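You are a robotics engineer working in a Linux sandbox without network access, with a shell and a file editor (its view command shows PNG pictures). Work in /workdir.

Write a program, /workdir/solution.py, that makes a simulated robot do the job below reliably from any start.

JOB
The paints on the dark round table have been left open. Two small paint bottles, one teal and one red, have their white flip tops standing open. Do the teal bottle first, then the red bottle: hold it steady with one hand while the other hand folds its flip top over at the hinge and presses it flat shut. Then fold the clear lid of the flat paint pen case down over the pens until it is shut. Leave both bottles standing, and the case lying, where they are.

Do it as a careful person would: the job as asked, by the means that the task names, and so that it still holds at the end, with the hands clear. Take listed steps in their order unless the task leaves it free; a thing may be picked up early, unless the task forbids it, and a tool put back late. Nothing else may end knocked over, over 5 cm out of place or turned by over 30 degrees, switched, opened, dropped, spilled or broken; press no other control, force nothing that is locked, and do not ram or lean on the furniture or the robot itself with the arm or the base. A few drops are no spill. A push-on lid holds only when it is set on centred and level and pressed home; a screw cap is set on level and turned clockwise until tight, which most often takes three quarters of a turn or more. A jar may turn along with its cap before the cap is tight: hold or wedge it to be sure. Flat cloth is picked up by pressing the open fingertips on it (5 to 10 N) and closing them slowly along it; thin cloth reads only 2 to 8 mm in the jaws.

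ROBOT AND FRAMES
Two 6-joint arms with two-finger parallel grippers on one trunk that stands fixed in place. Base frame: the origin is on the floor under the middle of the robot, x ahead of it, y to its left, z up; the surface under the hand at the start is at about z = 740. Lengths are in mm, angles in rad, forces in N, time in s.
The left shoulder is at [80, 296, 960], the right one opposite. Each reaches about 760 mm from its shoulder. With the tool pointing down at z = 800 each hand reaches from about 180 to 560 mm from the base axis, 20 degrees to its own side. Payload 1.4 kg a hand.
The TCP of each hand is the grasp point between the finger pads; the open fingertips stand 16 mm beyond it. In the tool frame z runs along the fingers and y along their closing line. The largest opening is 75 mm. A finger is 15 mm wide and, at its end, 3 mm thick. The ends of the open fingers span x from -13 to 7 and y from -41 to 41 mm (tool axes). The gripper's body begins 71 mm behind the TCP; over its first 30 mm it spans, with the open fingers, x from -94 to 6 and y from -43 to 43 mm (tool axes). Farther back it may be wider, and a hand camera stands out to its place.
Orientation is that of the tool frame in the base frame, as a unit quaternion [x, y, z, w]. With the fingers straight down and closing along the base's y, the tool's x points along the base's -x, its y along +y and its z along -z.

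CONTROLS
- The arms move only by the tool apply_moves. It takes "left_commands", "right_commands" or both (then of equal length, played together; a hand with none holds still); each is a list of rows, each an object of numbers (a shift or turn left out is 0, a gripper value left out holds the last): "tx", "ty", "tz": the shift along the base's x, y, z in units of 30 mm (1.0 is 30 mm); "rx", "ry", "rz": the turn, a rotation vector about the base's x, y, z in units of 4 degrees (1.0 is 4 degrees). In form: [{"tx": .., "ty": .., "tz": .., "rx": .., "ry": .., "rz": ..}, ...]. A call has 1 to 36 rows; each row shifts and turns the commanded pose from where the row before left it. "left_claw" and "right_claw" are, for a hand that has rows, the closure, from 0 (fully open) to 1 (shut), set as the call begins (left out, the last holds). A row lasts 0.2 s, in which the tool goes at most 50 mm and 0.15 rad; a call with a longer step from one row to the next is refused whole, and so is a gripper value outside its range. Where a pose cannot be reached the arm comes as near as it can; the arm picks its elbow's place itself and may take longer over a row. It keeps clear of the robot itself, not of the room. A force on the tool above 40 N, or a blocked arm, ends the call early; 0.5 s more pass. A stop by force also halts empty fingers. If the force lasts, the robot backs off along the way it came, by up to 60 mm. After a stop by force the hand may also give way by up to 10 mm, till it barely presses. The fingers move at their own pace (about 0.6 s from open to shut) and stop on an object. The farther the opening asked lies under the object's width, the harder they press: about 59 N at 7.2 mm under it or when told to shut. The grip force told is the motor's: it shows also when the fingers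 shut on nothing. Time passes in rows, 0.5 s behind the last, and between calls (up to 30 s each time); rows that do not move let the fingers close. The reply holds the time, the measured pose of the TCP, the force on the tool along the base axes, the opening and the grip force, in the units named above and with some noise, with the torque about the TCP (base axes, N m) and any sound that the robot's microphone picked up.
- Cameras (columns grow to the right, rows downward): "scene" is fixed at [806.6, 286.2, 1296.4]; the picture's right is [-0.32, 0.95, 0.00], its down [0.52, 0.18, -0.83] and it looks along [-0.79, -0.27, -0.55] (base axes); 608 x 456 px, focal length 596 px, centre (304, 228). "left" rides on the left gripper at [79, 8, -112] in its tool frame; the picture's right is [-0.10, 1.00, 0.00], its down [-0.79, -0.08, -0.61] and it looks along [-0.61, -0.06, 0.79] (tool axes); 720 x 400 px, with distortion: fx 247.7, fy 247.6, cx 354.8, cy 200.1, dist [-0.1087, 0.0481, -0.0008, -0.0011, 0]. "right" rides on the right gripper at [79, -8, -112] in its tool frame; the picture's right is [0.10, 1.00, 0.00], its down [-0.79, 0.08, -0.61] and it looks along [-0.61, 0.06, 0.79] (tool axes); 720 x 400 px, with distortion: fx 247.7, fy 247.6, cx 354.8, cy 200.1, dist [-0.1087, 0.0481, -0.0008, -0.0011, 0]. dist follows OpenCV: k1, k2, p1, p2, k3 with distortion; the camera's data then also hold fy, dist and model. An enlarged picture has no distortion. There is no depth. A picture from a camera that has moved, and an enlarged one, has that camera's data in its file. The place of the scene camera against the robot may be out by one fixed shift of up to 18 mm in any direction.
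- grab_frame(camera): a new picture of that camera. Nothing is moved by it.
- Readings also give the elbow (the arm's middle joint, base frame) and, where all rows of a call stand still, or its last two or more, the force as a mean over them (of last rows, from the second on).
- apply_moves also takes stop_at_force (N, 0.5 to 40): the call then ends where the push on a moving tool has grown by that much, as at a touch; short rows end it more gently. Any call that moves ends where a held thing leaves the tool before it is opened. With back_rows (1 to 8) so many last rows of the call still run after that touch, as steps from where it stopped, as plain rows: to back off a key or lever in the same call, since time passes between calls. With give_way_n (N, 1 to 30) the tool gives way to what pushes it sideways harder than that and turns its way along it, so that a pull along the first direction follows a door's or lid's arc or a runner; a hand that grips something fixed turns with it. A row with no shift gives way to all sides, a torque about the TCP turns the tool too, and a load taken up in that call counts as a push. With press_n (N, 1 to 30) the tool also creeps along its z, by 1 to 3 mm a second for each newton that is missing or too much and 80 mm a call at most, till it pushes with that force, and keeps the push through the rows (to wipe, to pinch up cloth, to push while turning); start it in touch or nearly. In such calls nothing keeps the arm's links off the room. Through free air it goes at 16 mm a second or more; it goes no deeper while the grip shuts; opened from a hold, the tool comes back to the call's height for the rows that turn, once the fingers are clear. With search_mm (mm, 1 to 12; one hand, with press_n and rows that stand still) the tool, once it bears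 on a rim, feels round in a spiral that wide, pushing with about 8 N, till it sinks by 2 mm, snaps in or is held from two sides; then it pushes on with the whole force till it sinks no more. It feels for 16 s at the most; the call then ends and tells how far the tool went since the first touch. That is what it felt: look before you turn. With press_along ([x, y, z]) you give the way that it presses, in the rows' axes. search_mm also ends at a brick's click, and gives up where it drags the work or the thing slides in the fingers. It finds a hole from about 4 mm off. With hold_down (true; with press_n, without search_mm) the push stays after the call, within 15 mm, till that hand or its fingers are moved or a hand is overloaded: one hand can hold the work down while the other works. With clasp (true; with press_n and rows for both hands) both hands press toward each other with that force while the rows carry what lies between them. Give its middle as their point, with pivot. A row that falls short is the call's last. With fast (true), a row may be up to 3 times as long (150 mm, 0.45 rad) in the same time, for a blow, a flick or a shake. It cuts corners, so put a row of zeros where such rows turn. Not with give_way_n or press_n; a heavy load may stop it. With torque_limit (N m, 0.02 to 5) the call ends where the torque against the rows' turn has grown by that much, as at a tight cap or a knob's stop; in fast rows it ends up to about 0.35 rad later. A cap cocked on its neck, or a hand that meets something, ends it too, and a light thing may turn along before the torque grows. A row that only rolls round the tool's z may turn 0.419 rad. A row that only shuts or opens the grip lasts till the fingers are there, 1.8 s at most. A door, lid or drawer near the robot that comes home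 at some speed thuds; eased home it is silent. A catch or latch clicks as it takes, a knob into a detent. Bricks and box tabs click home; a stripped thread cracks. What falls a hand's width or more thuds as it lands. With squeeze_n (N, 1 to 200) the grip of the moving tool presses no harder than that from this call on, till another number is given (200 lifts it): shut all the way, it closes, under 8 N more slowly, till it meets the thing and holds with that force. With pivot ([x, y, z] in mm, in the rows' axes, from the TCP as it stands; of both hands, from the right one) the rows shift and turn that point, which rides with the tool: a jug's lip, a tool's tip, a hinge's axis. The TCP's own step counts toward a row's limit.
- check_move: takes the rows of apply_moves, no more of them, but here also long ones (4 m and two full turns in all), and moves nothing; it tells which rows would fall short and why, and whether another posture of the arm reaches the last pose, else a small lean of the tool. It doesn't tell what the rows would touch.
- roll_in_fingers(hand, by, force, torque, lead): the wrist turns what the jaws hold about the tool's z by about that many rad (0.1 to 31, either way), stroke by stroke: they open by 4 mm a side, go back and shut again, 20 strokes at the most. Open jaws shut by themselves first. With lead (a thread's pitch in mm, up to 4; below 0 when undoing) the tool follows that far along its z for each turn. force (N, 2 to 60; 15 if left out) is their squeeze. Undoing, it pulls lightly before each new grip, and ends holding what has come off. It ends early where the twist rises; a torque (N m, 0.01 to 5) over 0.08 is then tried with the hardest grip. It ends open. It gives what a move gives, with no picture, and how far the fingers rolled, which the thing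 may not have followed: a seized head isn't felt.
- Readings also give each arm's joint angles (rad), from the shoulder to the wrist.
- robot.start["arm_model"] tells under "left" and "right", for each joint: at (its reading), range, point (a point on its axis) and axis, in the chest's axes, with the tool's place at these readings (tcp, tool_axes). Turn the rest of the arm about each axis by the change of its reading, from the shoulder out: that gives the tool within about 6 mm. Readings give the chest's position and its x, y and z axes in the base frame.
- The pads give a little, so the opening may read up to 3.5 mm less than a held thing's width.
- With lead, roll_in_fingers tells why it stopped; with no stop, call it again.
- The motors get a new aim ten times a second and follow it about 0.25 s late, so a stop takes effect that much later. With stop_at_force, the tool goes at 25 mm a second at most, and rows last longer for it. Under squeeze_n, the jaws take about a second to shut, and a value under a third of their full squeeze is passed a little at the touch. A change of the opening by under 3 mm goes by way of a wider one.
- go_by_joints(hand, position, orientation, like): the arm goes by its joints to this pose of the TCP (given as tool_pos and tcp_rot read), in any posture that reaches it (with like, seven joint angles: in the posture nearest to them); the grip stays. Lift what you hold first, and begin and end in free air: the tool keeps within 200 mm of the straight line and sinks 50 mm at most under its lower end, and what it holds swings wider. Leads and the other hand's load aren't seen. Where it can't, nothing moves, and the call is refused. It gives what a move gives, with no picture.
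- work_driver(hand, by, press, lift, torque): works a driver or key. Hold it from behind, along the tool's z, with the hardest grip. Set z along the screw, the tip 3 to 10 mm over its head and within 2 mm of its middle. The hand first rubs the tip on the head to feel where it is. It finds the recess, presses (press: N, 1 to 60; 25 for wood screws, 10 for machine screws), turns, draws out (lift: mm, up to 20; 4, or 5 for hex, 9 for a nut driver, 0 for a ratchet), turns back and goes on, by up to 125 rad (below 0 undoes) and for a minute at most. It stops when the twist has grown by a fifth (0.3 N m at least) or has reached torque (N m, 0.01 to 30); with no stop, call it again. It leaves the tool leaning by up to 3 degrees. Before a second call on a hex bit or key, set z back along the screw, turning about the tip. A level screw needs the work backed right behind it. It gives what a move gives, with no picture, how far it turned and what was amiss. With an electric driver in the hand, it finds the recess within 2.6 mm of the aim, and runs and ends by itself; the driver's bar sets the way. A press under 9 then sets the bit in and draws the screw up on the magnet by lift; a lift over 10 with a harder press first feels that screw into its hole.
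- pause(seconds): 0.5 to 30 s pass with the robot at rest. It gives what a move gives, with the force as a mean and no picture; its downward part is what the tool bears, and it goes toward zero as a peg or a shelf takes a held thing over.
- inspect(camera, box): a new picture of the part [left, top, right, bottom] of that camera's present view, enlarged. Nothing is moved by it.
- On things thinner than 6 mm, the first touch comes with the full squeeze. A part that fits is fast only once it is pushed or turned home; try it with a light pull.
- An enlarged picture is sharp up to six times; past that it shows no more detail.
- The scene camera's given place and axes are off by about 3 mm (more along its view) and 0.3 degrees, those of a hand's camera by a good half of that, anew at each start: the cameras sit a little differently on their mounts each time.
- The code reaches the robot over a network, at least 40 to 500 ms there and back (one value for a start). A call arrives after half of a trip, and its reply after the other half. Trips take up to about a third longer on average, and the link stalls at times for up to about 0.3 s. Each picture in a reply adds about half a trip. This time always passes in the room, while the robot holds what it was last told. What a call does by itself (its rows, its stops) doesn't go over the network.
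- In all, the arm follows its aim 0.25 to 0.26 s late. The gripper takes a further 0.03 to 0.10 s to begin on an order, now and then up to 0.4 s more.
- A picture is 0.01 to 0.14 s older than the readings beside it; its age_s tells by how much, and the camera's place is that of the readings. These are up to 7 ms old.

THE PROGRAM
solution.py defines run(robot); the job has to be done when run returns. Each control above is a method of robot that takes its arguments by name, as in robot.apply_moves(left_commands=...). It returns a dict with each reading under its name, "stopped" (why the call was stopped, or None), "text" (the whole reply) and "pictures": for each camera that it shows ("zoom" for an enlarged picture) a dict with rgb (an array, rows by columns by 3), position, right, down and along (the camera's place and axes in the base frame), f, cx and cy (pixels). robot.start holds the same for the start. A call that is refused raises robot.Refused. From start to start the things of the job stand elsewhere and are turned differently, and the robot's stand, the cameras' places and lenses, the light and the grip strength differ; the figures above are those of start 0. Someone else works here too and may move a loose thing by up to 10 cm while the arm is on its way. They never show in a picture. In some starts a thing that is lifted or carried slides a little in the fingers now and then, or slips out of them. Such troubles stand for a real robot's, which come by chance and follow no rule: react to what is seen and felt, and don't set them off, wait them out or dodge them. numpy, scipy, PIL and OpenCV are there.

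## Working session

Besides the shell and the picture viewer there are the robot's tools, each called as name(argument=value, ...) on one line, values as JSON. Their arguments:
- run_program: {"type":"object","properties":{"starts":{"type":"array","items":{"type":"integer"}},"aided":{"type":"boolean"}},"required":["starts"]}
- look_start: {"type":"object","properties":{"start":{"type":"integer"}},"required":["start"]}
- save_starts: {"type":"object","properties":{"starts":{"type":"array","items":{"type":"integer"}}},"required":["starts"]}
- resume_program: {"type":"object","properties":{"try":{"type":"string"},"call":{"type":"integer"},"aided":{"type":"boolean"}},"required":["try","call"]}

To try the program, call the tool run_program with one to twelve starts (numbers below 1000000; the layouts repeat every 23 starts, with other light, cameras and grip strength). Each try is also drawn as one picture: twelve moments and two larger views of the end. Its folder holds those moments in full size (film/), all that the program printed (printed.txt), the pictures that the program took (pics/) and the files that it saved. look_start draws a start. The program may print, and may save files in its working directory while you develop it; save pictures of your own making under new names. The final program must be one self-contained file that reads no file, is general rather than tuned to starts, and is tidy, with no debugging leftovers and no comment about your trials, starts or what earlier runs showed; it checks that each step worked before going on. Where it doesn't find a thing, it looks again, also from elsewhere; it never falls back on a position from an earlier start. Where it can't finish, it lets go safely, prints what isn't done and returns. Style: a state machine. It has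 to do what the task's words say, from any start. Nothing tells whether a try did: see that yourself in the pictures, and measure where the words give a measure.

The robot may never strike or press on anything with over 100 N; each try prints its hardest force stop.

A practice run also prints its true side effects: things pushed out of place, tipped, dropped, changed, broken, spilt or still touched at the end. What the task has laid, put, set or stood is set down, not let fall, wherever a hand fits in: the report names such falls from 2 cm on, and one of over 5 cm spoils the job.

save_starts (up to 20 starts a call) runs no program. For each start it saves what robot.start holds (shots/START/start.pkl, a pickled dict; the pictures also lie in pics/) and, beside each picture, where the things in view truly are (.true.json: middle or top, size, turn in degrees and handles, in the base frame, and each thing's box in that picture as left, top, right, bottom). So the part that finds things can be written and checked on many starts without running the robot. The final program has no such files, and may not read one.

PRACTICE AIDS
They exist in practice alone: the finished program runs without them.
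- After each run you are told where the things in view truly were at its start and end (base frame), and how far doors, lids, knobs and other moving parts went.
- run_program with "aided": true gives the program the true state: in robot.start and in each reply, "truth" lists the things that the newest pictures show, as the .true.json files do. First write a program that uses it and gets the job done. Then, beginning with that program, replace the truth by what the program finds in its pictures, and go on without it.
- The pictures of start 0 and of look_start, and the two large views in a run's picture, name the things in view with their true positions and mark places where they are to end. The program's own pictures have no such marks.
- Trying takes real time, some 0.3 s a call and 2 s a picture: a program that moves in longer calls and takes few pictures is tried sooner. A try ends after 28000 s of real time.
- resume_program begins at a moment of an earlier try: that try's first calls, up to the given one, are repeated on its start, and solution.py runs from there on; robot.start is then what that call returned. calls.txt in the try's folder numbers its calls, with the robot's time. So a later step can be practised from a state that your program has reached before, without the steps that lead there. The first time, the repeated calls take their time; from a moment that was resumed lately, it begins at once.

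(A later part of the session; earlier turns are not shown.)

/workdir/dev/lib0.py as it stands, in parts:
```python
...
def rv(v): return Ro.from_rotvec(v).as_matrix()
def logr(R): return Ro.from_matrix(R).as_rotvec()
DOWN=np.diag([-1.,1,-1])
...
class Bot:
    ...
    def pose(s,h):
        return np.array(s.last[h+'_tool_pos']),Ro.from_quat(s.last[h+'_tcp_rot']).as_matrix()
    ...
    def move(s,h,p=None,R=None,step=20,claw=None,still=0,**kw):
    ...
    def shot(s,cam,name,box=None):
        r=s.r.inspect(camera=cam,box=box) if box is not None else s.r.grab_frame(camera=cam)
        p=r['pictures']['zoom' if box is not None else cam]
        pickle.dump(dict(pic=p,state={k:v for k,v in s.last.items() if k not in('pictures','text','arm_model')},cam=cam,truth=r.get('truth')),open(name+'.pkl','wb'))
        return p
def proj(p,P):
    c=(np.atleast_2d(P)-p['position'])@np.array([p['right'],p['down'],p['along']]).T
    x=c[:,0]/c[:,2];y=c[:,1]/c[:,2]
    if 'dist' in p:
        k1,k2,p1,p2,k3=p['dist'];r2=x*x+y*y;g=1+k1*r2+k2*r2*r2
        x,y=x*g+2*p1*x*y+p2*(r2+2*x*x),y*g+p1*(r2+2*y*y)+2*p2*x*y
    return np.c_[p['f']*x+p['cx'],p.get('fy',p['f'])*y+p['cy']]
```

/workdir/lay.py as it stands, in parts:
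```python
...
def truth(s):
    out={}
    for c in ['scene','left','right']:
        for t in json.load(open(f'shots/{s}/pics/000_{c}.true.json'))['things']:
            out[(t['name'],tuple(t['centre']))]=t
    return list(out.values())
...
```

run_program(starts=[22])

```text
start 22: the program ran to its end; ended at 18 s after 11 calls; force stops 0; side effects: none; picture: runs/004_start22/film.png
truly, at the start (base frame, mm): paint bottle middle [430.0, 50.0, 788.0], turned 180.0 degrees; paint bottle flip top middle [430.0, 30.0, 850.0], turned to 110.0 degrees (shut 0.0, open 150.0); paint bottle middle [358.0, -180.0, 788.0], turned 72.0 degrees; paint bottle flip top middle [339.0, -174.0, 850.0], turned to 110.0 degrees (shut 0.0, open 150.0); paint pen case lid middle [314.0, -54.0, 793.0], turned to 120.0 degrees (shut 0.0, open 170.0); paint pen middle [309.0, -20.0, 749.0], turned -172.0 degrees; paint pen middle [307.0, -8.0, 749.0], turned -172.0 degrees; paint pen middle [306.0, 4.0, 749.0], turned -172.0 degrees; paint pen middle [304.0, 16.0, 749.0], turned -172.0 degrees; stencil pad middle [281.0, 352.0, 742.0], turned -167.0 degrees; paint pen case middle [305.0, 10.0, 747.0], turned -172.0 degrees; lettering booklet middle [297.0, 311.0, 752.0], turned -109.0 degrees; paint pen middle [302.0, 27.0, 749.0], turned -172.0 degrees; paint pen middle [300.0, 39.0, 749.0], turned -172.0 degrees; paint palette middle [505.0, -179.0, 746.0], turned 180.0 degrees; alphabet pad middle [337.0, 261.0, 747.0], turned -127.0 degrees
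truly, at the end (base frame, mm): paint bottle middle [430.0, 50.0, 788.0], turned 180.0 degrees; paint bottle flip top middle [430.0, 30.0, 850.0], turned to 110.0 degrees (shut 0.0, open 150.0); paint bottle middle [358.0, -180.0, 788.0], turned 72.0 degrees; paint bottle flip top middle [339.0, -174.0, 850.0], turned to 110.0 degrees (shut 0.0, open 150.0); paint pen case lid middle [314.0, -54.0, 793.0], turned to 120.0 degrees (shut 0.0, open 170.0); paint pen middle [309.0, -20.0, 749.0], turned -172.0 degrees; paint pen middle [307.0, -8.0, 749.0], turned -172.0 degrees; paint pen middle [306.0, 4.0, 749.0], turned -172.0 degrees; paint pen middle [304.0, 16.0, 749.0], turned -172.0 degrees; paint pen case middle [305.0, 10.0, 747.0], turned -172.0 degrees; paint pen middle [302.0, 27.0, 749.0], turned -172.0 degrees; paint pen middle [300.0, 39.0, 749.0], turned -172.0 degrees; paint palette middle [505.0, -179.0, 746.0], turned 180.0 degrees; wiggle eye bag middle [551.0, 44.0, 763.0], turned -169.0 degrees; stencil pad middle [281.0, 352.0, 742.0], turned -167.0 degrees; lettering booklet middle [297.0, 311.0, 752.0], turned -109.0 degrees
truly, parts that move: paint bottle flip top turns from 0 (shut) to 150 (open) degrees: 110 at the start, 110 to 110 on the way, 110 at the end; paint bottle flip top turns from 0 (shut) to 150 (open) degrees: 110 at the start, 110 to 110 on the way, 110 at the end; paint pen case lid turns from 0 (shut) to 170 (open) degrees: 120 at the start, 120 to 120 on the way, 120 at the end
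left t 1.2 cmd [300. 420. 980.] err [0.  0.2 3.5] [ 0.1 -0.5 -0.1] F [1.0, 2.1, 2.2] gap 75.1 []
right t 3.7 cmd [380. -40. 900.] err [ 0.8 -0.9  2.2] [ 0.3 -0.3  0.1] F [-7.4, -4.7, -1.7] gap 74.8 []
right t 8.7 cmd [380. -40. 900.] err [ 1.  -1.7 -4.7] [-0.5  0.7 -0.6] F [6.8, 6.1, 1.0] gap 74.8 []
right t 11.7 cmd [380. -40. 900.] err [ 0.2 -1.9 -5. ] [-0.5  0.7 -0.4] F [1.2, 0.7, -1.6] gap 0.0 []
right t 17.1 cmd [380. -40. 900.] err [ 0.1  0.2 -1. ] [0.1 0.1 0.6] F [8.7, 6.1, 1.6] gap 0.0 []
```

```bash
cd /workdir; ls runs/004_start22; cat > dev/show1.py <<'E'
exec(open('/workdir/dev/lib0.py').read())
import sys
d0='runs/004_start22/'
ims=[]
for n in['g0','g1','g2','g3']:
    D=pickle.load(open(d0+n+'.pkl','rb'));p=D['pic'];st=D['state']
    im=(255*(p['rgb']/255.)**0.55).astype(np.uint8).copy()
    t=np.array(st['right_tool_pos']);R=Ro.from_quat(st['right_tcp_rot']).as_matrix()
    def line(a,b,c):
        u=proj(p,np.array([a,b])@R.T+t); cv2.line(im,tuple(u[0].round().astype(int)),tuple(u[1].round().astype(int)),c,1,cv2.LINE_AA)
    for z in(-71,-101):
        c=[[-94,-43,z],[6,-43,z],[6,43,z],[-94,43,z]]
        for i in range(4): line(c[i],c[(i+1)%4],(0,255,0))
    line([0,0,0],[0,0,16],(255,0,0));line([-13,0,16],[7,0,16],(255,0,0));line([-44,0,-71],[-44,0,-230],(255,255,0));line([-44,0,-112],[79,-8,-112],(0,255,255))
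    ims.append(im)
cv2.imwrite('o.png',np.vstack([np.hstack(ims[:2]),np.hstack(ims[2:])])[:,:,::-1])
a=pickle.load(open(d0+'closed.pkl','rb'))['pic']['rgb'];b=pickle.load(open(d0+'closedz.pkl','rb'))['pic']['rgb']
print(a.shape,b.shape)
cv2.imwrite('o2.png',(255*(np.hstack([a[:b.shape[0]],b])/255.)**0.7).astype(np.uint8)[:,:,::-1])
E
python3 dev/show1.py
```

```text
calls.txt
closed.pkl
closedz.pkl
film
film.png
g0.pkl
g1.pkl
g2.pkl
g3.pkl
pics
printed.txt
solution.py
(400, 720, 3) (399, 720, 3)
```

View /workdir/o.png

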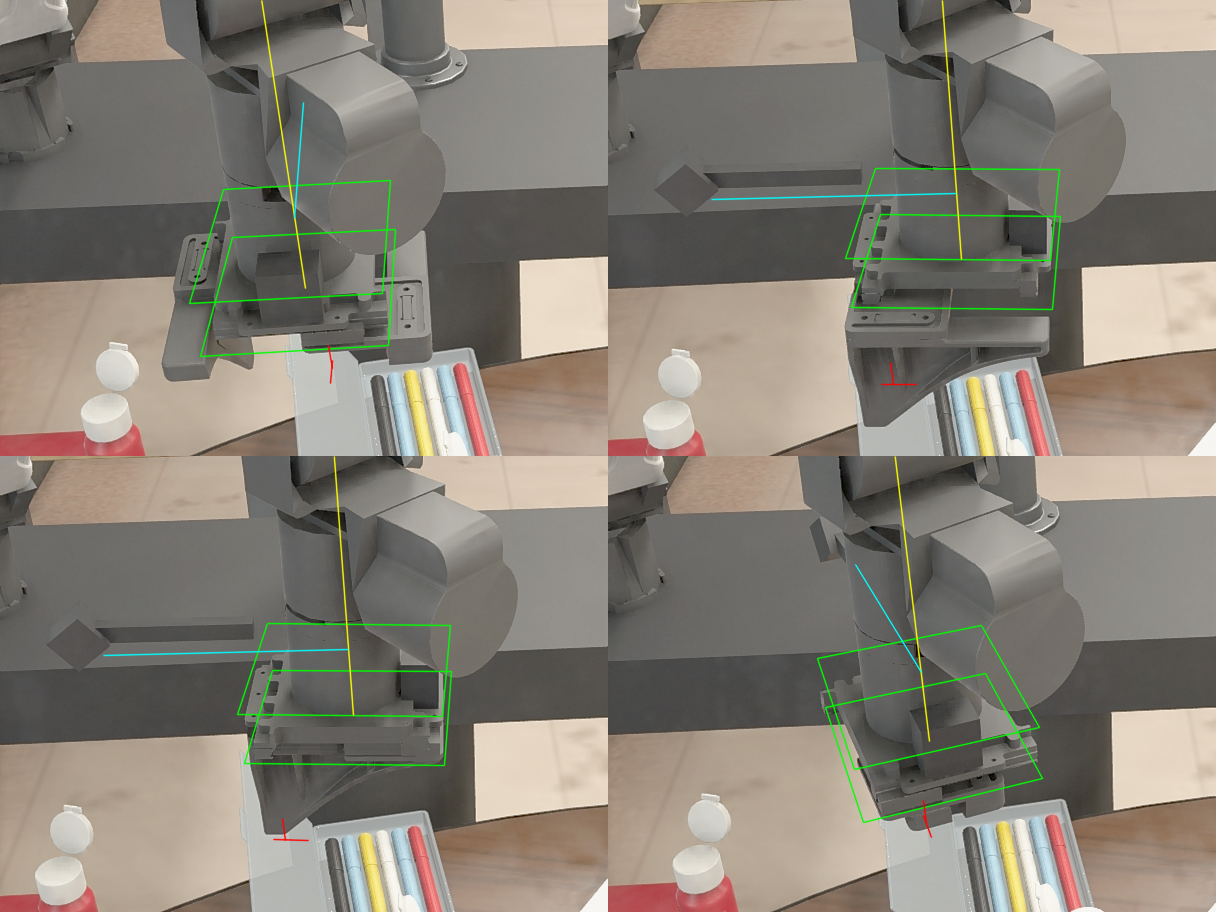

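View /workdir/o2.png

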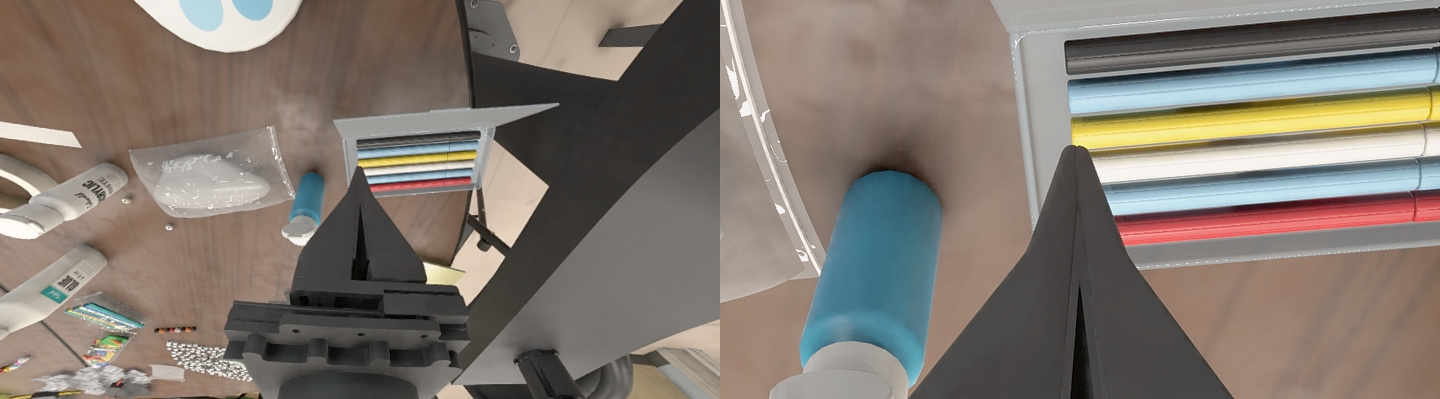

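```bash
cd /workdir; cat > dev/t1.py <<'E'
def run(robot):
    b=Bot(robot)
    sc=robot.start['pictures']['scene']
    b.move('left',[300,420,980])
    def look(name,w=110,off=[-20,0,-90]):
        p,R=b.pose('right'); c=proj(sc,p+R@off)[0]
        b.shot('scene',name,[max(0,int(c[0]-w*1.33)),max(0,int(c[1]-w)),min(608,int(c[0]+w*1.33)),min(456,int(c[1]+w))])
    P=np.array([520,-40,930.])
    v=sc['position']-P-[-50,0,50]; az=math.atan2(v[1],v[0]); el=math.atan2(v[2],math.hypot(v[0],v[1]))
    T=rv([0,0,az])@rv([0,-el,0])
    b.move('right',P,T@DOWN,claw=0)
    look('g0',150)
    b.move('right',claw=1,still=4); look('g1',60,[0,0,-30])
    b.move('right',R=T@rv([0,0,1.57])@DOWN); look('g2',150)
    look('g3',60,[-35,0,-30])
E
cat dev/lib0.py dev/t1.py > solution.py
```

```text
(no output)
```

run_program(starts=[22])

```text
start 22: the program ran to its end; ended at 14 s after 8 calls; force stops 0; side effects: none; picture: runs/005_start22/film.png
truly, at the start (base frame, mm): paint bottle middle [430.0, 50.0, 788.0], turned 180.0 degrees; paint bottle flip top middle [430.0, 30.0, 850.0], turned to 110.0 degrees (shut 0.0, open 150.0); paint bottle middle [358.0, -180.0, 788.0], turned 72.0 degrees; paint bottle flip top middle [339.0, -174.0, 850.0], turned to 110.0 degrees (shut 0.0, open 150.0); paint pen case lid middle [314.0, -54.0, 793.0], turned to 120.0 degrees (shut 0.0, open 170.0); paint pen middle [309.0, -20.0, 749.0], turned -172.0 degrees; paint pen middle [307.0, -8.0, 749.0], turned -172.0 degrees; paint pen middle [306.0, 4.0, 749.0], turned -172.0 degrees; paint pen middle [304.0, 16.0, 749.0], turned -172.0 degrees; stencil pad middle [281.0, 352.0, 742.0], turned -167.0 degrees; paint pen case middle [305.0, 10.0, 747.0], turned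 -172.0 degrees; lettering booklet middle [297.0, 311.0, 752.0], turned -109.0 degrees; paint pen middle [302.0, 27.0, 749.0], turned -172.0 degrees; paint pen middle [300.0, 39.0, 749.0], turned -172.0 degrees; paint palette middle [505.0, -179.0, 746.0], turned 180.0 degrees; alphabet pad middle [337.0, 261.0, 747.0], turned -127.0 degrees
truly, at the end (base frame, mm): paint bottle middle [430.0, 50.0, 788.0], turned 180.0 degrees; paint bottle flip top middle [430.0, 30.0, 850.0], turned to 110.0 degrees (shut 0.0, open 150.0); paint bottle middle [358.0, -180.0, 788.0], turned 72.0 degrees; paint bottle flip top middle [339.0, -174.0, 850.0], turned to 110.0 degrees (shut 0.0, open 150.0); paint pen case lid middle [314.0, -54.0, 793.0], turned to 120.0 degrees (shut 0.0, open 170.0); wiggle eye bag middle [551.0, 44.0, 763.0], turned -169.0 degrees; paint bottle flip top middle [685.0, 47.0, 840.0], turned to -0.0 degrees (shut 0.0, open 150.0); paint palette middle [505.0, -179.0, 746.0], turned 180.0 degrees; paint bottle middle [686.0, 47.0, 788.0], turned -87.0 degrees; stencil pad middle [281.0, 352.0, 742.0], turned -167.0 degrees; lettering booklet middle [297.0, 311.0, 752.0], turned -109.0 degrees; pony bead middle [687.0, 86.0, 744.0], turned 180.0 degrees; paint pen middle [309.0, -20.0, 749.0], turned -172.0 degrees; paint pen middle [307.0, -8.0, 749.0], turned -172.0 degrees; pony bead middle [647.0, 134.0, 744.0], turned 180.0 degrees; paint pen middle [306.0, 4.0, 749.0], turned -172.0 degrees
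truly, parts that move: paint bottle flip top turns from 0 (shut) to 150 (open) degrees: 110 at the start, 110 to 110 on the way, 110 at the end; paint bottle flip top turns from 0 (shut) to 150 (open) degrees: 110 at the start, 110 to 110 on the way, 110 at the end; paint pen case lid turns from 0 (shut) to 170 (open) degrees: 120 at the start, 120 to 120 on the way, 120 at the end; paint bottle flip top turns from 0 (shut) to 150 (open) degrees: -0 at the start, -0 to -0 on the way, -0 at the end
left t 1.2 cmd [300. 420. 980.] err [ 0.5 -0.2  3.9] [ 0.2 -0.6 -0.1] F [-1.0, 1.0, 1.2] gap 75.1 []
right t 4.8 cmd [520. -40. 930.] err [-3.6 -1.8  2.3] [ 0.2  0.6 -0.1] F [-8.4, -5.7, -0.8] gap 74.8 []
right t 8.0 cmd [520. -40. 930.] err [-1.3 -0.1  2.6] [ 0.2 -0.1 -0.1] F [0.2, -0.6, 0.6] gap 0.0 []
right t 12.9 cmd [520. -40. 930.] err [ 0.3 -0.6 -6.2] [-0.3  0.9 -0.2] F [7.9, 7.2, 0.0] gap 0.0 []
```

```bash
cd /workdir; cat > dev/show1.py <<'E'
exec(open('/workdir/dev/lib0.py').read())
import sys
d0='runs/005_start22/'
ims=[]
for n in['g0','g1','g2','g3']:
    D=pickle.load(open(d0+n+'.pkl','rb'));p=D['pic'];st=D['state']
    im=(255*(p['rgb']/255.)**0.55).astype(np.uint8).copy()
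    t=np.array(st['right_tool_pos']);R=Ro.from_quat(st['right_tcp_rot']).as_matrix()
    def line(a,b,c):
        u=proj(p,np.array([a,b])@R.T+t); cv2.line(im,tuple(u[0].round().astype(int)),tuple(u[1].round().astype(int)),c,1)
    for z in range(-240,21,20):
        c=(0,255,0) if z%100==0 else (0,160,200)
        if n<'g2': line([-20,-80,z],[-20,80,z],c)
        else: line([-140,0,z],[100,0,z],c)
    if n<'g2':
        for y in range(-80,81,20): line([-20,y,-240],[-20,y,20],(0,255,0) if y==0 else (0,160,200))
    else:
        for y in range(-140,101,20): line([y,0,-240],[y,0,20],(0,255,0) if y%100==0 else (0,160,200))
    ims.append(im)
cv2.imwrite('o.png',np.vstack([np.hstack(ims[:2]),np.hstack(ims[2:])])[:,:,::-1])
E
python3 dev/show1.py
```

```text
(no output)
```

View /workdir/o.png

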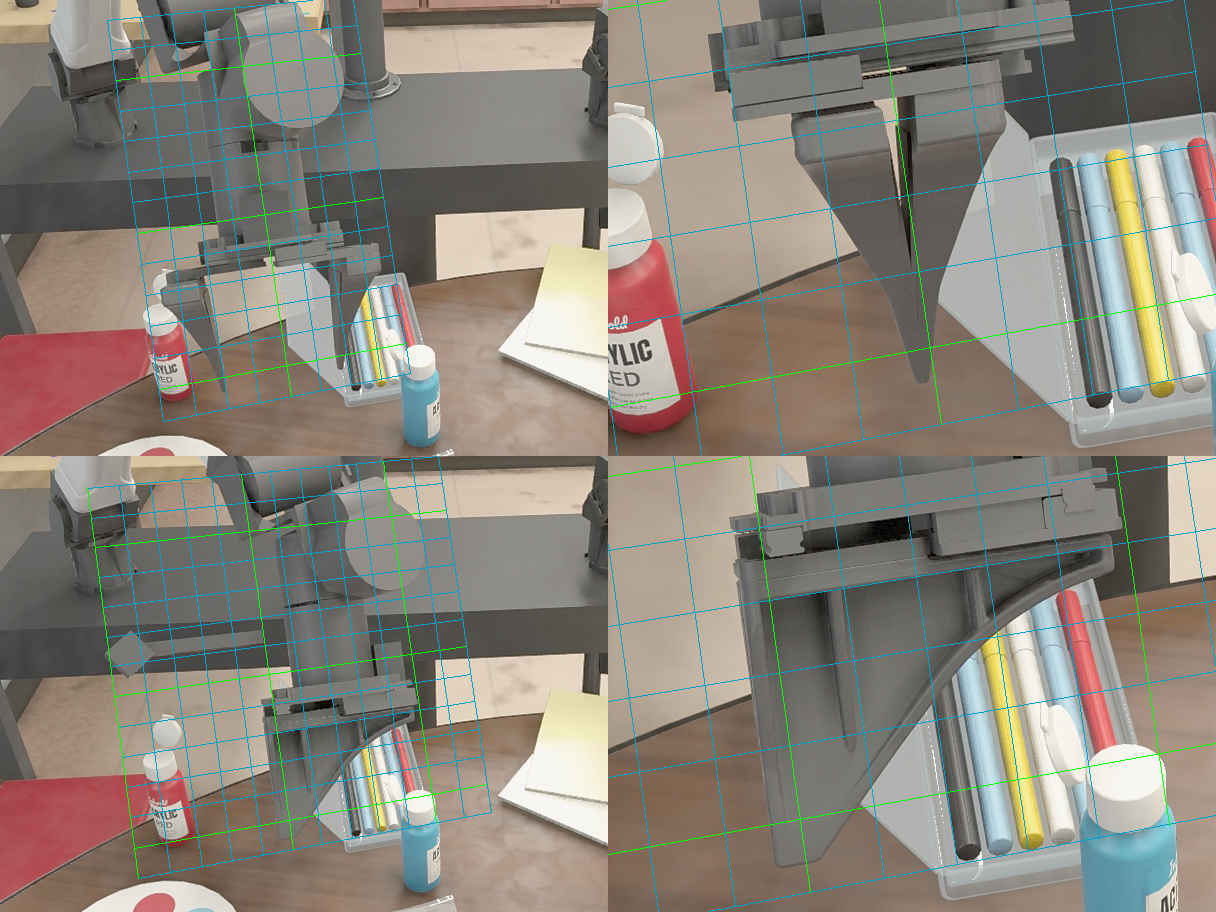

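```bash
cd /workdir
cat > dev/kin.py <<'E'
def unit(v):
    v = np.asarray(v, float)
    return v / np.maximum(np.linalg.norm(v, axis=-1, keepdims=True), 1e-9)

def heading(a):
    return np.array([math.cos(a), math.sin(a), 0.0])

UP = np.array([0.0, 0.0, 1.0])
JOINTS = [0, 1, 3, 4, 5, 6]

def wrap(a):
    return (a + np.pi) % (2 * np.pi) - np.pi

class Arm:
    """Closed-form kinematics of one arm, taken from the robot's own model."""

    def __init__(self, start, side):
        model = start["arm_model"][side]
        chest, origin = np.array(start["chest axes"]).T, np.array(start["chest position"])
        self.side = side
        self.at = np.array(model["at"])[JOINTS]
        self.range = np.array(model["range"])[JOINTS]
        self.point = np.array(model["point"])[JOINTS] @ chest.T + origin
        self.axis = unit(np.array(model["axis"])[JOINTS] @ chest.T)
        self.tcp = chest @ np.array(model["tcp"]) + origin
        self.rot = Ro.from_matrix(chest @ np.array(model["tool_axes"]).T).as_matrix()
        p, a = self.point, self.axis
        wrist = p[5] + a[5] * ((p[4] - p[5]) @ a[5])
        self.wrist = self.rot.T @ (wrist - self.tcp)
        self.offset = np.linalg.norm((p[1] - p[0])[:2])
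        self.lengths = [np.linalg.norm(v) for v in (p[2] - p[1], p[3] - p[2], wrist - p[3])]
        raw = self._angles(self.tcp[None], self.rot[None])[0][0]
        self.sign = np.ones(6)
        for i in range(6):
            tcp, rot = self.forward(self.at + 0.05 * np.eye(6)[i])
            self.sign[i] = np.sign(self._angles(tcp[None], rot[None])[0][0, i] - raw[i])
        self.raw = raw

    def forward(self, q):
        rot, shift = np.eye(3), np.zeros(3)
        for point, axis, angle in zip(self.point, self.axis, q - self.at):
            step = rv(axis * angle)
            shift, rot = shift + rot @ (point - step @ point), rot @ step
        return rot @ self.tcp + shift, rot @ self.rot

    def _angles(self, tcp, rot):
        upper, fore, link = self.lengths
        wrist = tcp + rot @ self.wrist
        out = unit((wrist - self.point[0]) * [1, 1, 0])
        side = np.cross(UP, out)
        z = rot[:, :, 2]
        lean = np.sum(z * side, 1)
        along = unit(z - side * lean[:, None])
        bulge = np.cross(along, side)
        knuckle = wrist - link * along
        shoulder = self.point[0] * [1, 1, 0] + self.offset * out + UP * self.point[1][2]
        r, h = np.sum((knuckle - shoulder) * out, 1), (knuckle - shoulder)[:, 2]
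        d = np.hypot(r, h)
        cosine = (upper ** 2 + d ** 2 - fore ** 2) / (2 * upper * d)
        rise = np.arctan2(h, r) + np.arccos(np.clip(cosine, -1, 1))
        elbow = shoulder + upper * (out * np.cos(rise)[:, None] + UP * np.sin(rise)[:, None])
        fall = np.arctan2(h - upper * np.sin(rise), r - upper * np.cos(rise))
        pitch = np.arctan2(along[:, 2], np.sum(along * out, 1))
        roll = np.arctan2(np.sum(rot[:, :, 1] * bulge, 1), -np.sum(rot[:, :, 0] * bulge, 1))
        raw = np.stack([np.arctan2(out[:, 1], out[:, 0]), rise, fall - rise, wrap(pitch - fall),
                        np.arcsin(np.clip(lean, -1, 1)), roll], 1)
        return raw, upper + fore - d, (elbow, knuckle, wrist, bulge)

    def inverse(self, tcp, rot):
        """Joint angles, the least room (rad) to a joint's end, and the links' places, for a stack of poses."""
        raw, slack, links = self._angles(tcp, rot)
        q = self.at + self.sign * (raw - self.raw)
        room = np.minimum(q - self.range[:, 0], self.range[:, 1] - q).min(1)
        return q, np.minimum(room, (slack - 8) / 100), links

    def spheres(self, tcp, rot, gap):
        """Spheres that cover hand and forearm: centres (poses, n, 3), radii (n), and the joints' room."""
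        _, room, (elbow, knuckle, wrist, bulge) = self.inverse(tcp, rot)
        hand = hand_spheres(self.side, gap)
        links = [(wrist + 45 * bulge, 38), (wrist + 0.5 * (knuckle - wrist) + 35 * bulge, 38), (knuckle, 42)]
        links += [(knuckle + t * (elbow - knuckle) + 20 * UP, 38) for t in (0.2, 0.4, 0.6, 0.8, 1.0)]
        centres = np.concatenate([tcp[:, None] + np.einsum("nij,kj->nki", rot, hand[:, :3]),
                                  np.stack([c for c, _ in links], 1)], 1)
        return centres, np.r_[hand[:, 3], [r for _, r in links]], room


def hand_spheres(side, gap):
    """Spheres (x, y, z, radius) in the tool frame; the fingers come first, tip to root."""
    finger = [(13.5, 2.5, (4.5, -3)), (5, 3, (4, -3, -9)), (-5, 4, (3, -6, -15)), (-16, 6, (1, -11, -22)),
              (-29, 9, (-2, -17, -31)), (-44, 12, (-5, -25, -44)), (-61, 13, (-6, -30, -55, -80))]
    out = [(x, s * (gap / 2 + r - 0.5), z, r) for z, r, xs in finger for x in xs for s in (-1, 1)]
    out += [(x, y, -76, 10) for x in (-3, -85) for y in (-38, -19, 0, 19, 38)]
    out += [(x, y, -76, 10) for x in (-24, -44, -64) for y in (-38, 38)]
    out += [(-44, 0, z, 30) for z in (-100, -125, -150, -175)] + [(-80, 0, -96, 16)]
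    y = 8 if side == "left" else -8
    out += [(x, y, -128, 8) for x in (0, 14, 28, 42, 56, 70)] + [(91, y, -128, 16)]
    return np.array(out, float)


def tool_rot(facing, tilt=0.0, sway=0.0):
    """Fingers down with the camera toward the heading `facing`; `tilt` swings the tips that way, `sway` to its left."""
    d = heading(facing)
    left = np.cross(UP, d)
    return rv(sway * d) @ rv(-tilt * left) @ np.array([d, -left, -UP]).T
E
cat > dev/p1.py <<'E'
exec(open('/workdir/dev/lib0.py').read());exec(open('/workdir/dev/kin.py').read())
st=pickle.load(open('/workdir/shots/22/start.pkl','rb'))
A={h:Arm(st,h) for h in('left','right')}
rng=np.random.default_rng(0)
for h,a in A.items():
    print(a.lengths,a.wrist,a.offset,a.sign)
    for i in range(3):
        q=a.at+rng.uniform(-.4,.4,6);p,R=a.forward(q);print((a.inverse(p[None],R[None])[0]-q).round(4))
for h,P in[('left',[430,50,800]),('left',[404,197,800]),('left',[488,-57,800]),('right',[488,-57,800]),('right',[430,100,800]),('right',[321,9,800]),('right',[330,-130,800]),('right',[358,-180,800]),('left',[330,-130,800])]:
    for t in(45,55):
        az=np.arange(-180,180,5);Rs=np.array([tool_rot(np.radians(a),np.radians(t)) for a in az])
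        q,room,_=A[h].inverse(np.tile(P,(len(az),1)).astype(float),Rs)
        print(h,P,t,az[room>0.08])
p=st['pictures']['scene']
E
python3 dev/p1.py
```

```text
[np.float64(263.96734668363814), np.float64(252.30017847143273), np.float64(74.06097714831407)] [-4.39662012e+01 -7.29365785e-04 -1.66257485e+02] 19.990499341917396 [-1. -1. -1. -1.  1. -1.]
[[ 0.     -0.      0.0001 -0.0001  0.      0.    ]]
[[ 0.      0.     -0.0002  0.0001 -0.      0.    ]]
[[ 0.     -0.     -0.0001  0.0001  0.      0.    ]]
[np.float64(264.04215641421195), np.float64(252.26022314006468), np.float64(73.96380723921136)] [-4.39140181e+01 -2.07324774e-02 -1.66338681e+02] 19.952946241074244 [ 1. -1. -1. -1. -1.  1.]
[[-0.     -0.      0.0003 -0.0002  0.0001 -0.    ]]
[[ 0.      0.     -0.0003  0.0003 -0.0001 -0.    ]]
[[ 0.     -0.      0.0001 -0.      0.      0.    ]]
left [430, 50, 800] 45 [-130 -125 -120 -115 -110 -105 -100  -95  -90   25   30   35   40   45
   50   55   60]
left [430, 50, 800] 55 [-125 -120 -115 -110 -105 -100  -95  -90   25   30   35   40   45   50
   55]
left [404, 197, 800] 45 [-130 -125 -120 -115 -110 -105 -100  -95  -90  -85  -80  -75  -70   35
   40   45   50   55   60   65   70   75   80   85   90   95]
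left [404, 197, 800] 55 [-120 -115 -110 -105 -100  -95  -90  -85  -80  -75  -70   35   40   45
   50   55   60   65   70   75   80   85]
left [488, -57, 800] 45 [-110 -105 -100   20   25   30]
left [488, -57, 800] 55 [-110 -105 -100   20   25   30]
right [488, -57, 800] 45 [-55 -50 -45 -40 -35 -30  90  95 100 105 110 115]
right [488, -57, 800] 55 [-50 -45 -40 -35 -30  90  95 100 105 110]
right [430, 100, 800] 45 [-25 -20 -15 110 115 120]
right [430, 100, 800] 55 [-25 -20 -15 110 115]
right [321, 9, 800] 45 [-55 -50 -45 -40 -35 -30 -25 -20 -15 -10  -5 105 110 115 120 125 130 135
 140 145 150 155]
right [321, 9, 800] 55 [-45 -40 -35 -30 -25 -20 -15 -10  -5 105 110 115 120 125 130 135 140 145]
right [330, -130, 800] 45 [-90 -85 -80 -75 -70 -65 -60 -55 -50 -45 -40 -35 -30 -25 -20 -15  80  85
  90  95 100 105 110 115 120 125 130 135 140 145 150 155]
right [330, -130, 800] 55 [-80 -75 -70 -65 -60 -55 -50 -45 -40 -35 -30 -25 -20 -15  80  85  90  95
 100 105 110 115 120 125 130 135 140]
right [358, -180, 800] 45 [-100  -95  -90  -85  -80  -75  -70  -65  -60  -55  -50  -45  -40  -35
  -30  -25   70   75   80   85   90   95  100  105  110  115  120  125
  130  135  140  145]
right [358, -180, 800] 55 [-90 -85 -80 -75 -70 -65 -60 -55 -50 -45 -40 -35 -30 -25  70  75  80  85
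  90  95 100 105 110 115 120 125 130]
left [330, -130, 800] 45 [-135 -130 -125 -120 -115    0    5   10   15   20]
left [330, -130, 800] 55 [-135 -130 -125 -120    5   10   15   20]
```

```bash
cd /workdir; cat > dev/plan.py <<'E'
TABLE=740.
def box_distance(p, centre, rot, half):
    d = np.abs((p - centre) @ rot) - half
    return np.linalg.norm(np.maximum(d, 0), axis=-1) + np.minimum(d.max(-1), 0)
def cyl_distance(p, centre, rot, radius, half):
    l=(p-centre)@rot
    d=np.stack([np.hypot(l[...,0],l[...,1])-radius,np.abs(l[...,2])-half],-1)
    return np.linalg.norm(np.maximum(d, 0), axis=-1) + np.minimum(d.max(-1), 0)
class Bottle:
    def __init__(s,foot,hinge,lid=math.radians(110)):
        s.foot=np.array(foot,float);s.hinge=hinge;s.lid=lid
    def pivot(s): return s.foot+13.5*heading(s.hinge)+98*UP
    def body_distance(s,p): return cyl_distance(p,s.foot+48.5*UP,np.eye(3),15.5,48.5)
    def lid_distance(s,p):
        u=-heading(s.hinge);v=np.cross(UP,u);R=rv(-s.lid*v)@np.array([u,v,UP]).T
        return cyl_distance(p,s.pivot()+R@[14.5,0,2],R,14.5,2)
    def distance(s,p): return np.minimum(s.body_distance(p),s.lid_distance(p))
class Case:
    def __init__(s,centre,facing,lid=math.radians(120)):
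        s.centre=np.array(centre,float);s.facing=facing;s.lid=lid
    def frame(s):
        u=heading(s.facing);return np.array([u,np.cross(UP,u),UP]).T
    def pivot(s): return s.centre+s.frame()@[-42.5,0,16]
    def distance(s,p):
        F=s.frame();R=rv(-s.lid*F[:,1])@F
        return np.minimum(box_distance(p,s.centre+7.5*UP,F,np.array([42.5,85,7.5])),box_distance(p,s.pivot()+R@[44,0,0],R,np.array([45,85,1.5])))
def clearance(c,r,things):
    d=c[...,2]-TABLE-10
    for t in things: d=np.minimum(d,t.distance(c))
    return (d-r).min(-1)
def pair_clearance(c,r,c2,r2):
    d=np.sqrt(np.maximum((c*c).sum(-1)[...,None]+(c2*c2).sum(-1)-2*c@c2.T,0))
    return (d-r2).min(-1).__sub__(r).min(-1)
TIP=np.array([1.,0,16])
def hold_options(arms,b,others):
    out=[]
    for side,arm in arms.items():
        P=[(math.radians(f),math.radians(t)) for f in range(-180,180,6) for t in(46,51,56)]
        R=np.array([tool_rot(*p) for p in P])
        tcp=np.array([b.foot+(58 if t<0.95 else 62)*UP-3*heading(f) for f,t in P])
        score=np.full(len(P),99.)
        for back in(0,25,50,80):
            c,r,room=arm.spheres(tcp-back*R[:,:,2],R,60)
            score=np.minimum(score,np.minimum(clearance(c,r,others),room*150))
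            if back==0: score=np.minimum(score,(b.lid_distance(c)-r).min(-1))
        out+=[(score[i],side,P[i],tcp[i],R[i]) for i in np.nonzero(score>3)[0]]
    return out
def push_options(arm,b,others):
    P=[(math.radians(f),math.radians(t),math.radians(w)) for f in range(-180,180,15) for t in(-30,-15,0,12,24) for w in(-36,-24,-12,0,12,24,36) if math.hypot(t,w)<40]
    R=np.array([tool_rot(*p) for p in P]);u=-heading(b.hinge)
    off=R@TIP
    ok=arm.inverse(b.pivot()+15*u+4*UP-off,R)[1]>0.08
    R,off,P=R[ok],off[ok],[p for p,o in zip(P,ok) if o]
    hs=hand_spheres(arm.side,0)[:40]
    rel=np.einsum('nij,kj->nki',R,hs[:,:3]-TIP)
    low=(rel[...,2]-hs[:,3]).min(1)
    back=np.full(len(R),60.)
    for d in np.arange(60,14,-2.):
        c=(b.pivot()-d*u+(14-low)[:,None]*UP)[:,None]+rel
        clear=np.min([(b.lid_distance(c+h*UP)-hs[:,3]).min(1) for h in(0,8,16)],0)
        back=np.where((clear>5)&(back<=d+2),d,back)
    way=np.stack([b.pivot()+a[:,None]*u+(h-low)[:,None]*UP-off for a,h in[(-back,45),(-back,14),(back*0+4,14),(back*0+16,3)]],1)
    score=np.full(len(R),99.);C=[]
    for k in range(4):
        c,r,room=arm.spheres(way[:,k],R,0);C.append(c)
        score=np.minimum(score,np.minimum(clearance(c,r,others)*2,room*150))
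    tilt=np.degrees(np.arccos(-R[:,2,2]))
    cost=0.25*tilt+0.8*(back-18)
    ok=score>3
    return score[ok],cost[ok],np.stack(C,1)[ok],r,way[ok],R[ok],[p for p,o in zip(P,ok) if o],back[ok]
def plan_bottle(arms,b,others,verbose=False):
    H=hold_options(arms,b,others);PO={s:push_options(a,b,others) for s,a in arms.items()}
    best=None
    def soft(x,want): return np.maximum(want-x,0)**2/want*2
    for sc,side,par,tcp,R in H:
        o='left' if side=='right' else 'right'
        psc,cost,C,r,way,PR,PP,back=PO[o]
        if not len(psc): continue
        c2,r2,_=arms[side].spheres(tcp[None],R[None],31)
        d=pair_clearance((C-tcp).astype(np.float32),r,(c2[0]-tcp).astype(np.float32),r2).min(1)
        tot=soft(sc,18)+soft(psc,25)+cost+soft(d,35)
        i=tot.argmin()
        if best is None or tot[i]<best[0]: best=(tot[i],dict(holder=side,pusher=o,tcp=tcp,R=R,way=way[i],PR=PR[i],info=f'{side} hold {np.degrees(par).round()} clr {sc:.0f} | push {np.degrees(PP[i]).round()} back {back[i]:.0f} clr {psc[i]:.0f} pair {d[i]:.0f} tot {tot[i]:.0f}'))
    return best[1] if best else None
def from_truth(T):
    B=[];case=None
    for t in T:
        if t['name']=='paint bottle flip top' and t['now']>5 and t['pivot'][0]<600:
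            h=math.atan2(-t['axis'][0],t['axis'][1]);B.append(Bottle(np.array(t['pivot'])-13.5*heading(h)-98*UP,h))
        if t['name']=='paint pen case': case=Case([*t['centre'][:2],740],math.radians(t['yaw']-90))
    B.sort(key=lambda b:-b.foot[0])
    return B[0],B[1],case
E
cat > dev/p2.py <<'E'
for f in('lib0','kin','plan'): exec(open(f'/workdir/dev/{f}.py').read())
import sys;sys.path.insert(0,'/workdir');from lay import truth
st=pickle.load(open('/workdir/shots/22/start.pkl','rb'))
A={h:Arm(st,h) for h in('left','right')}
for s in range(23):
    teal,red,case=from_truth(truth(s))
    for n,b,o in(('teal',teal,[red,case]),('red',red,[teal,case])):
        if n=='teal' and s not in(0,1,2,5,6,12,20): continue
        t=time.time();p=plan_bottle(A,b,o)
        print(s,n,b.foot[:2].round(),round(math.degrees(b.hinge)),p and p['info'],round(time.time()-t,1))
E
python3 dev/p2.py
```

```text
0 teal [430. 150.] -90 left hold [-96.  46.] clr 20 | push [120.  24. -12.] back 24 clr 22 pair 31 tot 13 2.4
0 red [321.   8.] -34 right hold [102.  51.] clr 11 | push [-135.   24.    0.] back 24 clr 23 pair 20 tot 29 2.8
1 teal [488. -57.] -1 left hold [-102.   46.] clr 20 | push [105.  24. -12.] back 26 clr 57 pair 31 tot 14 1.3
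1 red [ 326. -161.] -61 left hold [ 0. 46.] clr 17 | push [-165.   12.  -12.] back 24 clr 37 pair 30 tot 11 3.3
2 teal [430.  50.] -90 left hold [-114.   46.] clr 20 | push [105.  24.   0.] back 24 clr 28 pair 30 tot 12 3.1
2 red [ 378. -139.] 151 right hold [78. 46.] clr 20 | push [-120.   12.   12.] back 24 clr 26 pair 30 tot 10 2.9
3 red [ 309. -120.] 84 right hold [102.  46.] clr 20 | push [-120.   24.    0.] back 24 clr 26 pair 30 tot 12 3.0
4 red [ 320. -119.] 119 right hold [84. 46.] clr 20 | push [-135.   12.   12.] back 24 clr 37 pair 29 tot 11 2.6
5 teal [401. 142.] -91 left hold [-78.  46.] clr 20 | push [120.  12. -12.] back 26 clr 33 pair 30 tot 12 3.0
5 red [327. -75.] 3 right hold [96. 46.] clr 20 | push [-135.   24.    0.] back 24 clr 25 pair 31 tot 12 3.1
6 teal [430. 100.] -90 left hold [-96.  46.] clr 20 | push [120.  24. -12.] back 24 clr 58 pair 31 tot 12 2.2
6 red [387. -56.] -36 left hold [30. 56.] clr 6 | push [-150.    0.  -24.] back 24 clr 26 pair 31 tot 27 1.7
7 red [ 353. -116.] -22 left hold [ 6. 46.] clr 20 | push [135.  24.   0.] back 24 clr 29 pair 29 tot 13 3.1
8 red [ 367. -152.] -155 right hold [120.  46.] clr 20 | push [ 30.  12. -36.] back 24 clr 84 pair 31 tot 15 2.9
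9 red [312. -77.] -27 left hold [24. 51.] clr 9 | push [-105.   12.    0.] back 26 clr 29 pair 30 tot 19 3.7
10 red [353. -82.] 161 right hold [90. 46.] clr 20 | push [-120.   24.   12.] back 24 clr 42 pair 31 tot 12 4.3
11 red [ 359. -111.] 14 right hold [102.  46.] clr 20 | push [-120.   24.    0.] back 24 clr 22 pair 31 tot 12 2.9
12 teal [418. 149.] 177 right hold [114.  46.] clr 19 | push [-90.  12.  12.] back 24 clr 39 pair 30 tot 10 2.8
12 red [368. -43.] -164 right hold [126.  46.] clr 17 | push [ 15.  24. -24.] back 24 clr 35 pair 30 tot 15 2.6
13 red [320. -81.] 15 right hold [102.  46.] clr 20 | push [-120.   24.    0.] back 24 clr 39 pair 31 tot 12 3.2
14 red [345. -86.] -52 left hold [24. 46.] clr 20 | push [-165.   12.  -24.] back 24 clr 28 pair 29 tot 13 3.1
15 red [ 376. -140.] -150 right hold [120.  46.] clr 20 | push [ 30.  12. -36.] back 24 clr 81 pair 31 tot 15 2.4
16 red [356. -84.] 13 right hold [102.  46.] clr 18 | push [-120.   24.    0.] back 24 clr 21 pair 32 tot 13 2.3
17 red [312. -89.] 152 right hold [90. 46.] clr 20 | push [-120.   24.   12.] back 24 clr 30 pair 31 tot 12 4.6
18 red [ 362. -142.] 87 right hold [102.  46.] clr 20 | push [-120.   24.    0.] back 24 clr 34 pair 30 tot 12 2.7
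19 red [ 381. -151.] -116 left hold [ 6. 51.] clr 11 | push [120.  24.   0.] back 24 clr 54 pair 25 tot 21 2.3
20 teal [404. 197.] 102 right hold [-6. 56.] clr 6 | push [-150.   12.    0.] back 26 clr 34 pair 30 tot 26 1.6
20 red [362. -70.] 163 right hold [90. 46.] clr 20 | push [-120.   24.   12.] back 24 clr 47 pair 31 tot 12 4.0
21 red [ 325. -132.] 131 right hold [84. 46.] clr 20 | push [-135.   12.   24.] back 22 clr 56 pair 30 tot 12 3.4
22 red [ 358. -180.] 161 right hold [90. 46.] clr 20 | push [-135.   12.   36.] back 24 clr 55 pair 32 tot 15 2.7
```

```bash
cd /workdir; cat > dev/t2.py <<'E'
def lids(r): return [(t['pivot'],t['now']) for t in r.get('truth',[]) if 'pivot' in t and t['pivot'][0]<600]
class Bot2(Bot):
    def __init__(s,robot):
        super().__init__(robot); s.arms={h:Arm(robot.start,h) for h in('left','right')}
    def send(s,h,poses,still=0,claw=None,**kw):
        rows=[];p0,R0=s.cmd[h]
        for p,R in poses:
            d=(p-p0)/30;w=np.degrees(logr(R@R0.T))/4;rows.append(dict(tx=d[0],ty=d[1],tz=d[2],rx=w[0],ry=w[1],rz=w[2]));p0,R0=p,R
        rows+=[dict(tx=0.)]*still
        if claw is not None: kw[h+'_claw']=claw
        for i in range(0,len(rows),36):
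            s.last=s.r.apply_moves(**{h+'_commands':rows[i:i+36]},**kw)
            if s.last['stopped']: print('STOP',s.last['stopped'])
        s.cmd[h]=(p0,R0);a,b=s.pose(h)
        print(h,'t',s.last['time'],'cmd',p0.round(1),'err',(a-p0).round(1),np.degrees(logr(b@R0.T)).round(1),'F',s.last[h+'_wrist_force'],'gap',s.last[h+'_finger_gap'])
    def travel(s,h,p,R,**kw):
        a=s.arms[h];q0=a.inverse(s.cmd[h][0][None],s.cmd[h][1][None])[0][0];q1,room,_=a.inverse(np.array(p,float)[None],R[None]);q1=q1[0]
        n=int(max(2,np.abs(q1-q0).sum()/0.12,np.linalg.norm(p-s.cmd[h][0])/25))
        print('room',room)
        s.send(h,[a.forward(q0+(q1-q0)*i/n) for i in range(1,n)]+[(np.array(p,float),R)],**kw)
    def zoom(s,cam,name,P,w=50):
        p,R=s.pose(cam);pic=s.r.start['pictures'][cam];p0,R0=np.array(s.r.start[cam+'_tool_pos']),Ro.from_quat(s.r.start[cam+'_tcp_rot']).as_matrix()
        c=proj(pic,R0@R.T@(P-p)+p0)[0]
        return s.shot(cam,name,[int(max(0,c[0]-w*1.8)),int(max(0,c[1]-w)),int(min(720,c[0]+w*1.8)),int(min(400,c[1]+w))])
def extra(r):
    known=('tool_pos','tcp_rot','wrist_force','torque','finger_gap','gripper_force','joint angles','elbow','chest','time','mean force')
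    e=[l for l in r['text'].split('\n') if not any(k in l.split(':')[0] for k in known)]
    if e: print('   TEXT',e)
def run(robot):
    b=Bot2(robot)
    teal,red,case=from_truth(robot.start['truth'])
    bt=teal;pl=plan_bottle(b.arms,bt,[red,case]);print(pl['info'])
    H,P=pl['holder'],pl['pusher'];R=pl['R']
    b.travel(H,pl['tcp']-90*R[:,2]+40*UP,R,claw=0.15);extra(b.last)
    b.zoom(H,'a0',bt.foot+70*UP,70)
    b.move(H,pl['tcp']-60*R[:,2])
    b.zoom(H,'a1',bt.foot+70*UP,80)
    b.move(H,pl['tcp'],step=10)
    b.zoom(H,'a2',bt.foot+90*UP,90)
    b.move(H,claw=1,still=6,squeeze_n=20);extra(b.last);print(b.last[H+'_gripper_force'])
    b.zoom(H,'a3',bt.foot+90*UP,90)
    b.travel(P,pl['way'][0]+40*UP,pl['PR'],claw=1);extra(b.last)
    b.move(P,pl['way'][0]);extra(b.last)
    b.zoom(P,'a4',bt.foot+90*UP,70)
    b.move(P,pl['way'][1],step=8);extra(b.last)
    b.zoom(H,'a5',bt.foot+90*UP,90)
    b.move(P,pl['way'][2],step=5);extra(b.last)
    b.zoom(H,'a6',bt.foot+90*UP,90);print(lids(pickle.load(open('a6.pkl','rb'))))
    b.move(P,pl['way'][3],step=5);extra(b.last)
    b.zoom(P,'a7',bt.foot+90*UP,70);print(lids(pickle.load(open('a7.pkl','rb'))))
    for i in range(6):
        b.move(P,pl['way'][3]-(i+1)*4*UP,step=2,still=2);extra(b.last);print(lids(b.last))
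    b.move(P,pl['way'][3]+30*UP)
    b.zoom(H,'a8',bt.foot+90*UP,90);print(lids(pickle.load(open('a8.pkl','rb'))))
E
cat dev/lib0.py dev/kin.py dev/plan.py dev/t2.py > solution.py
```

```text
(no output)
```

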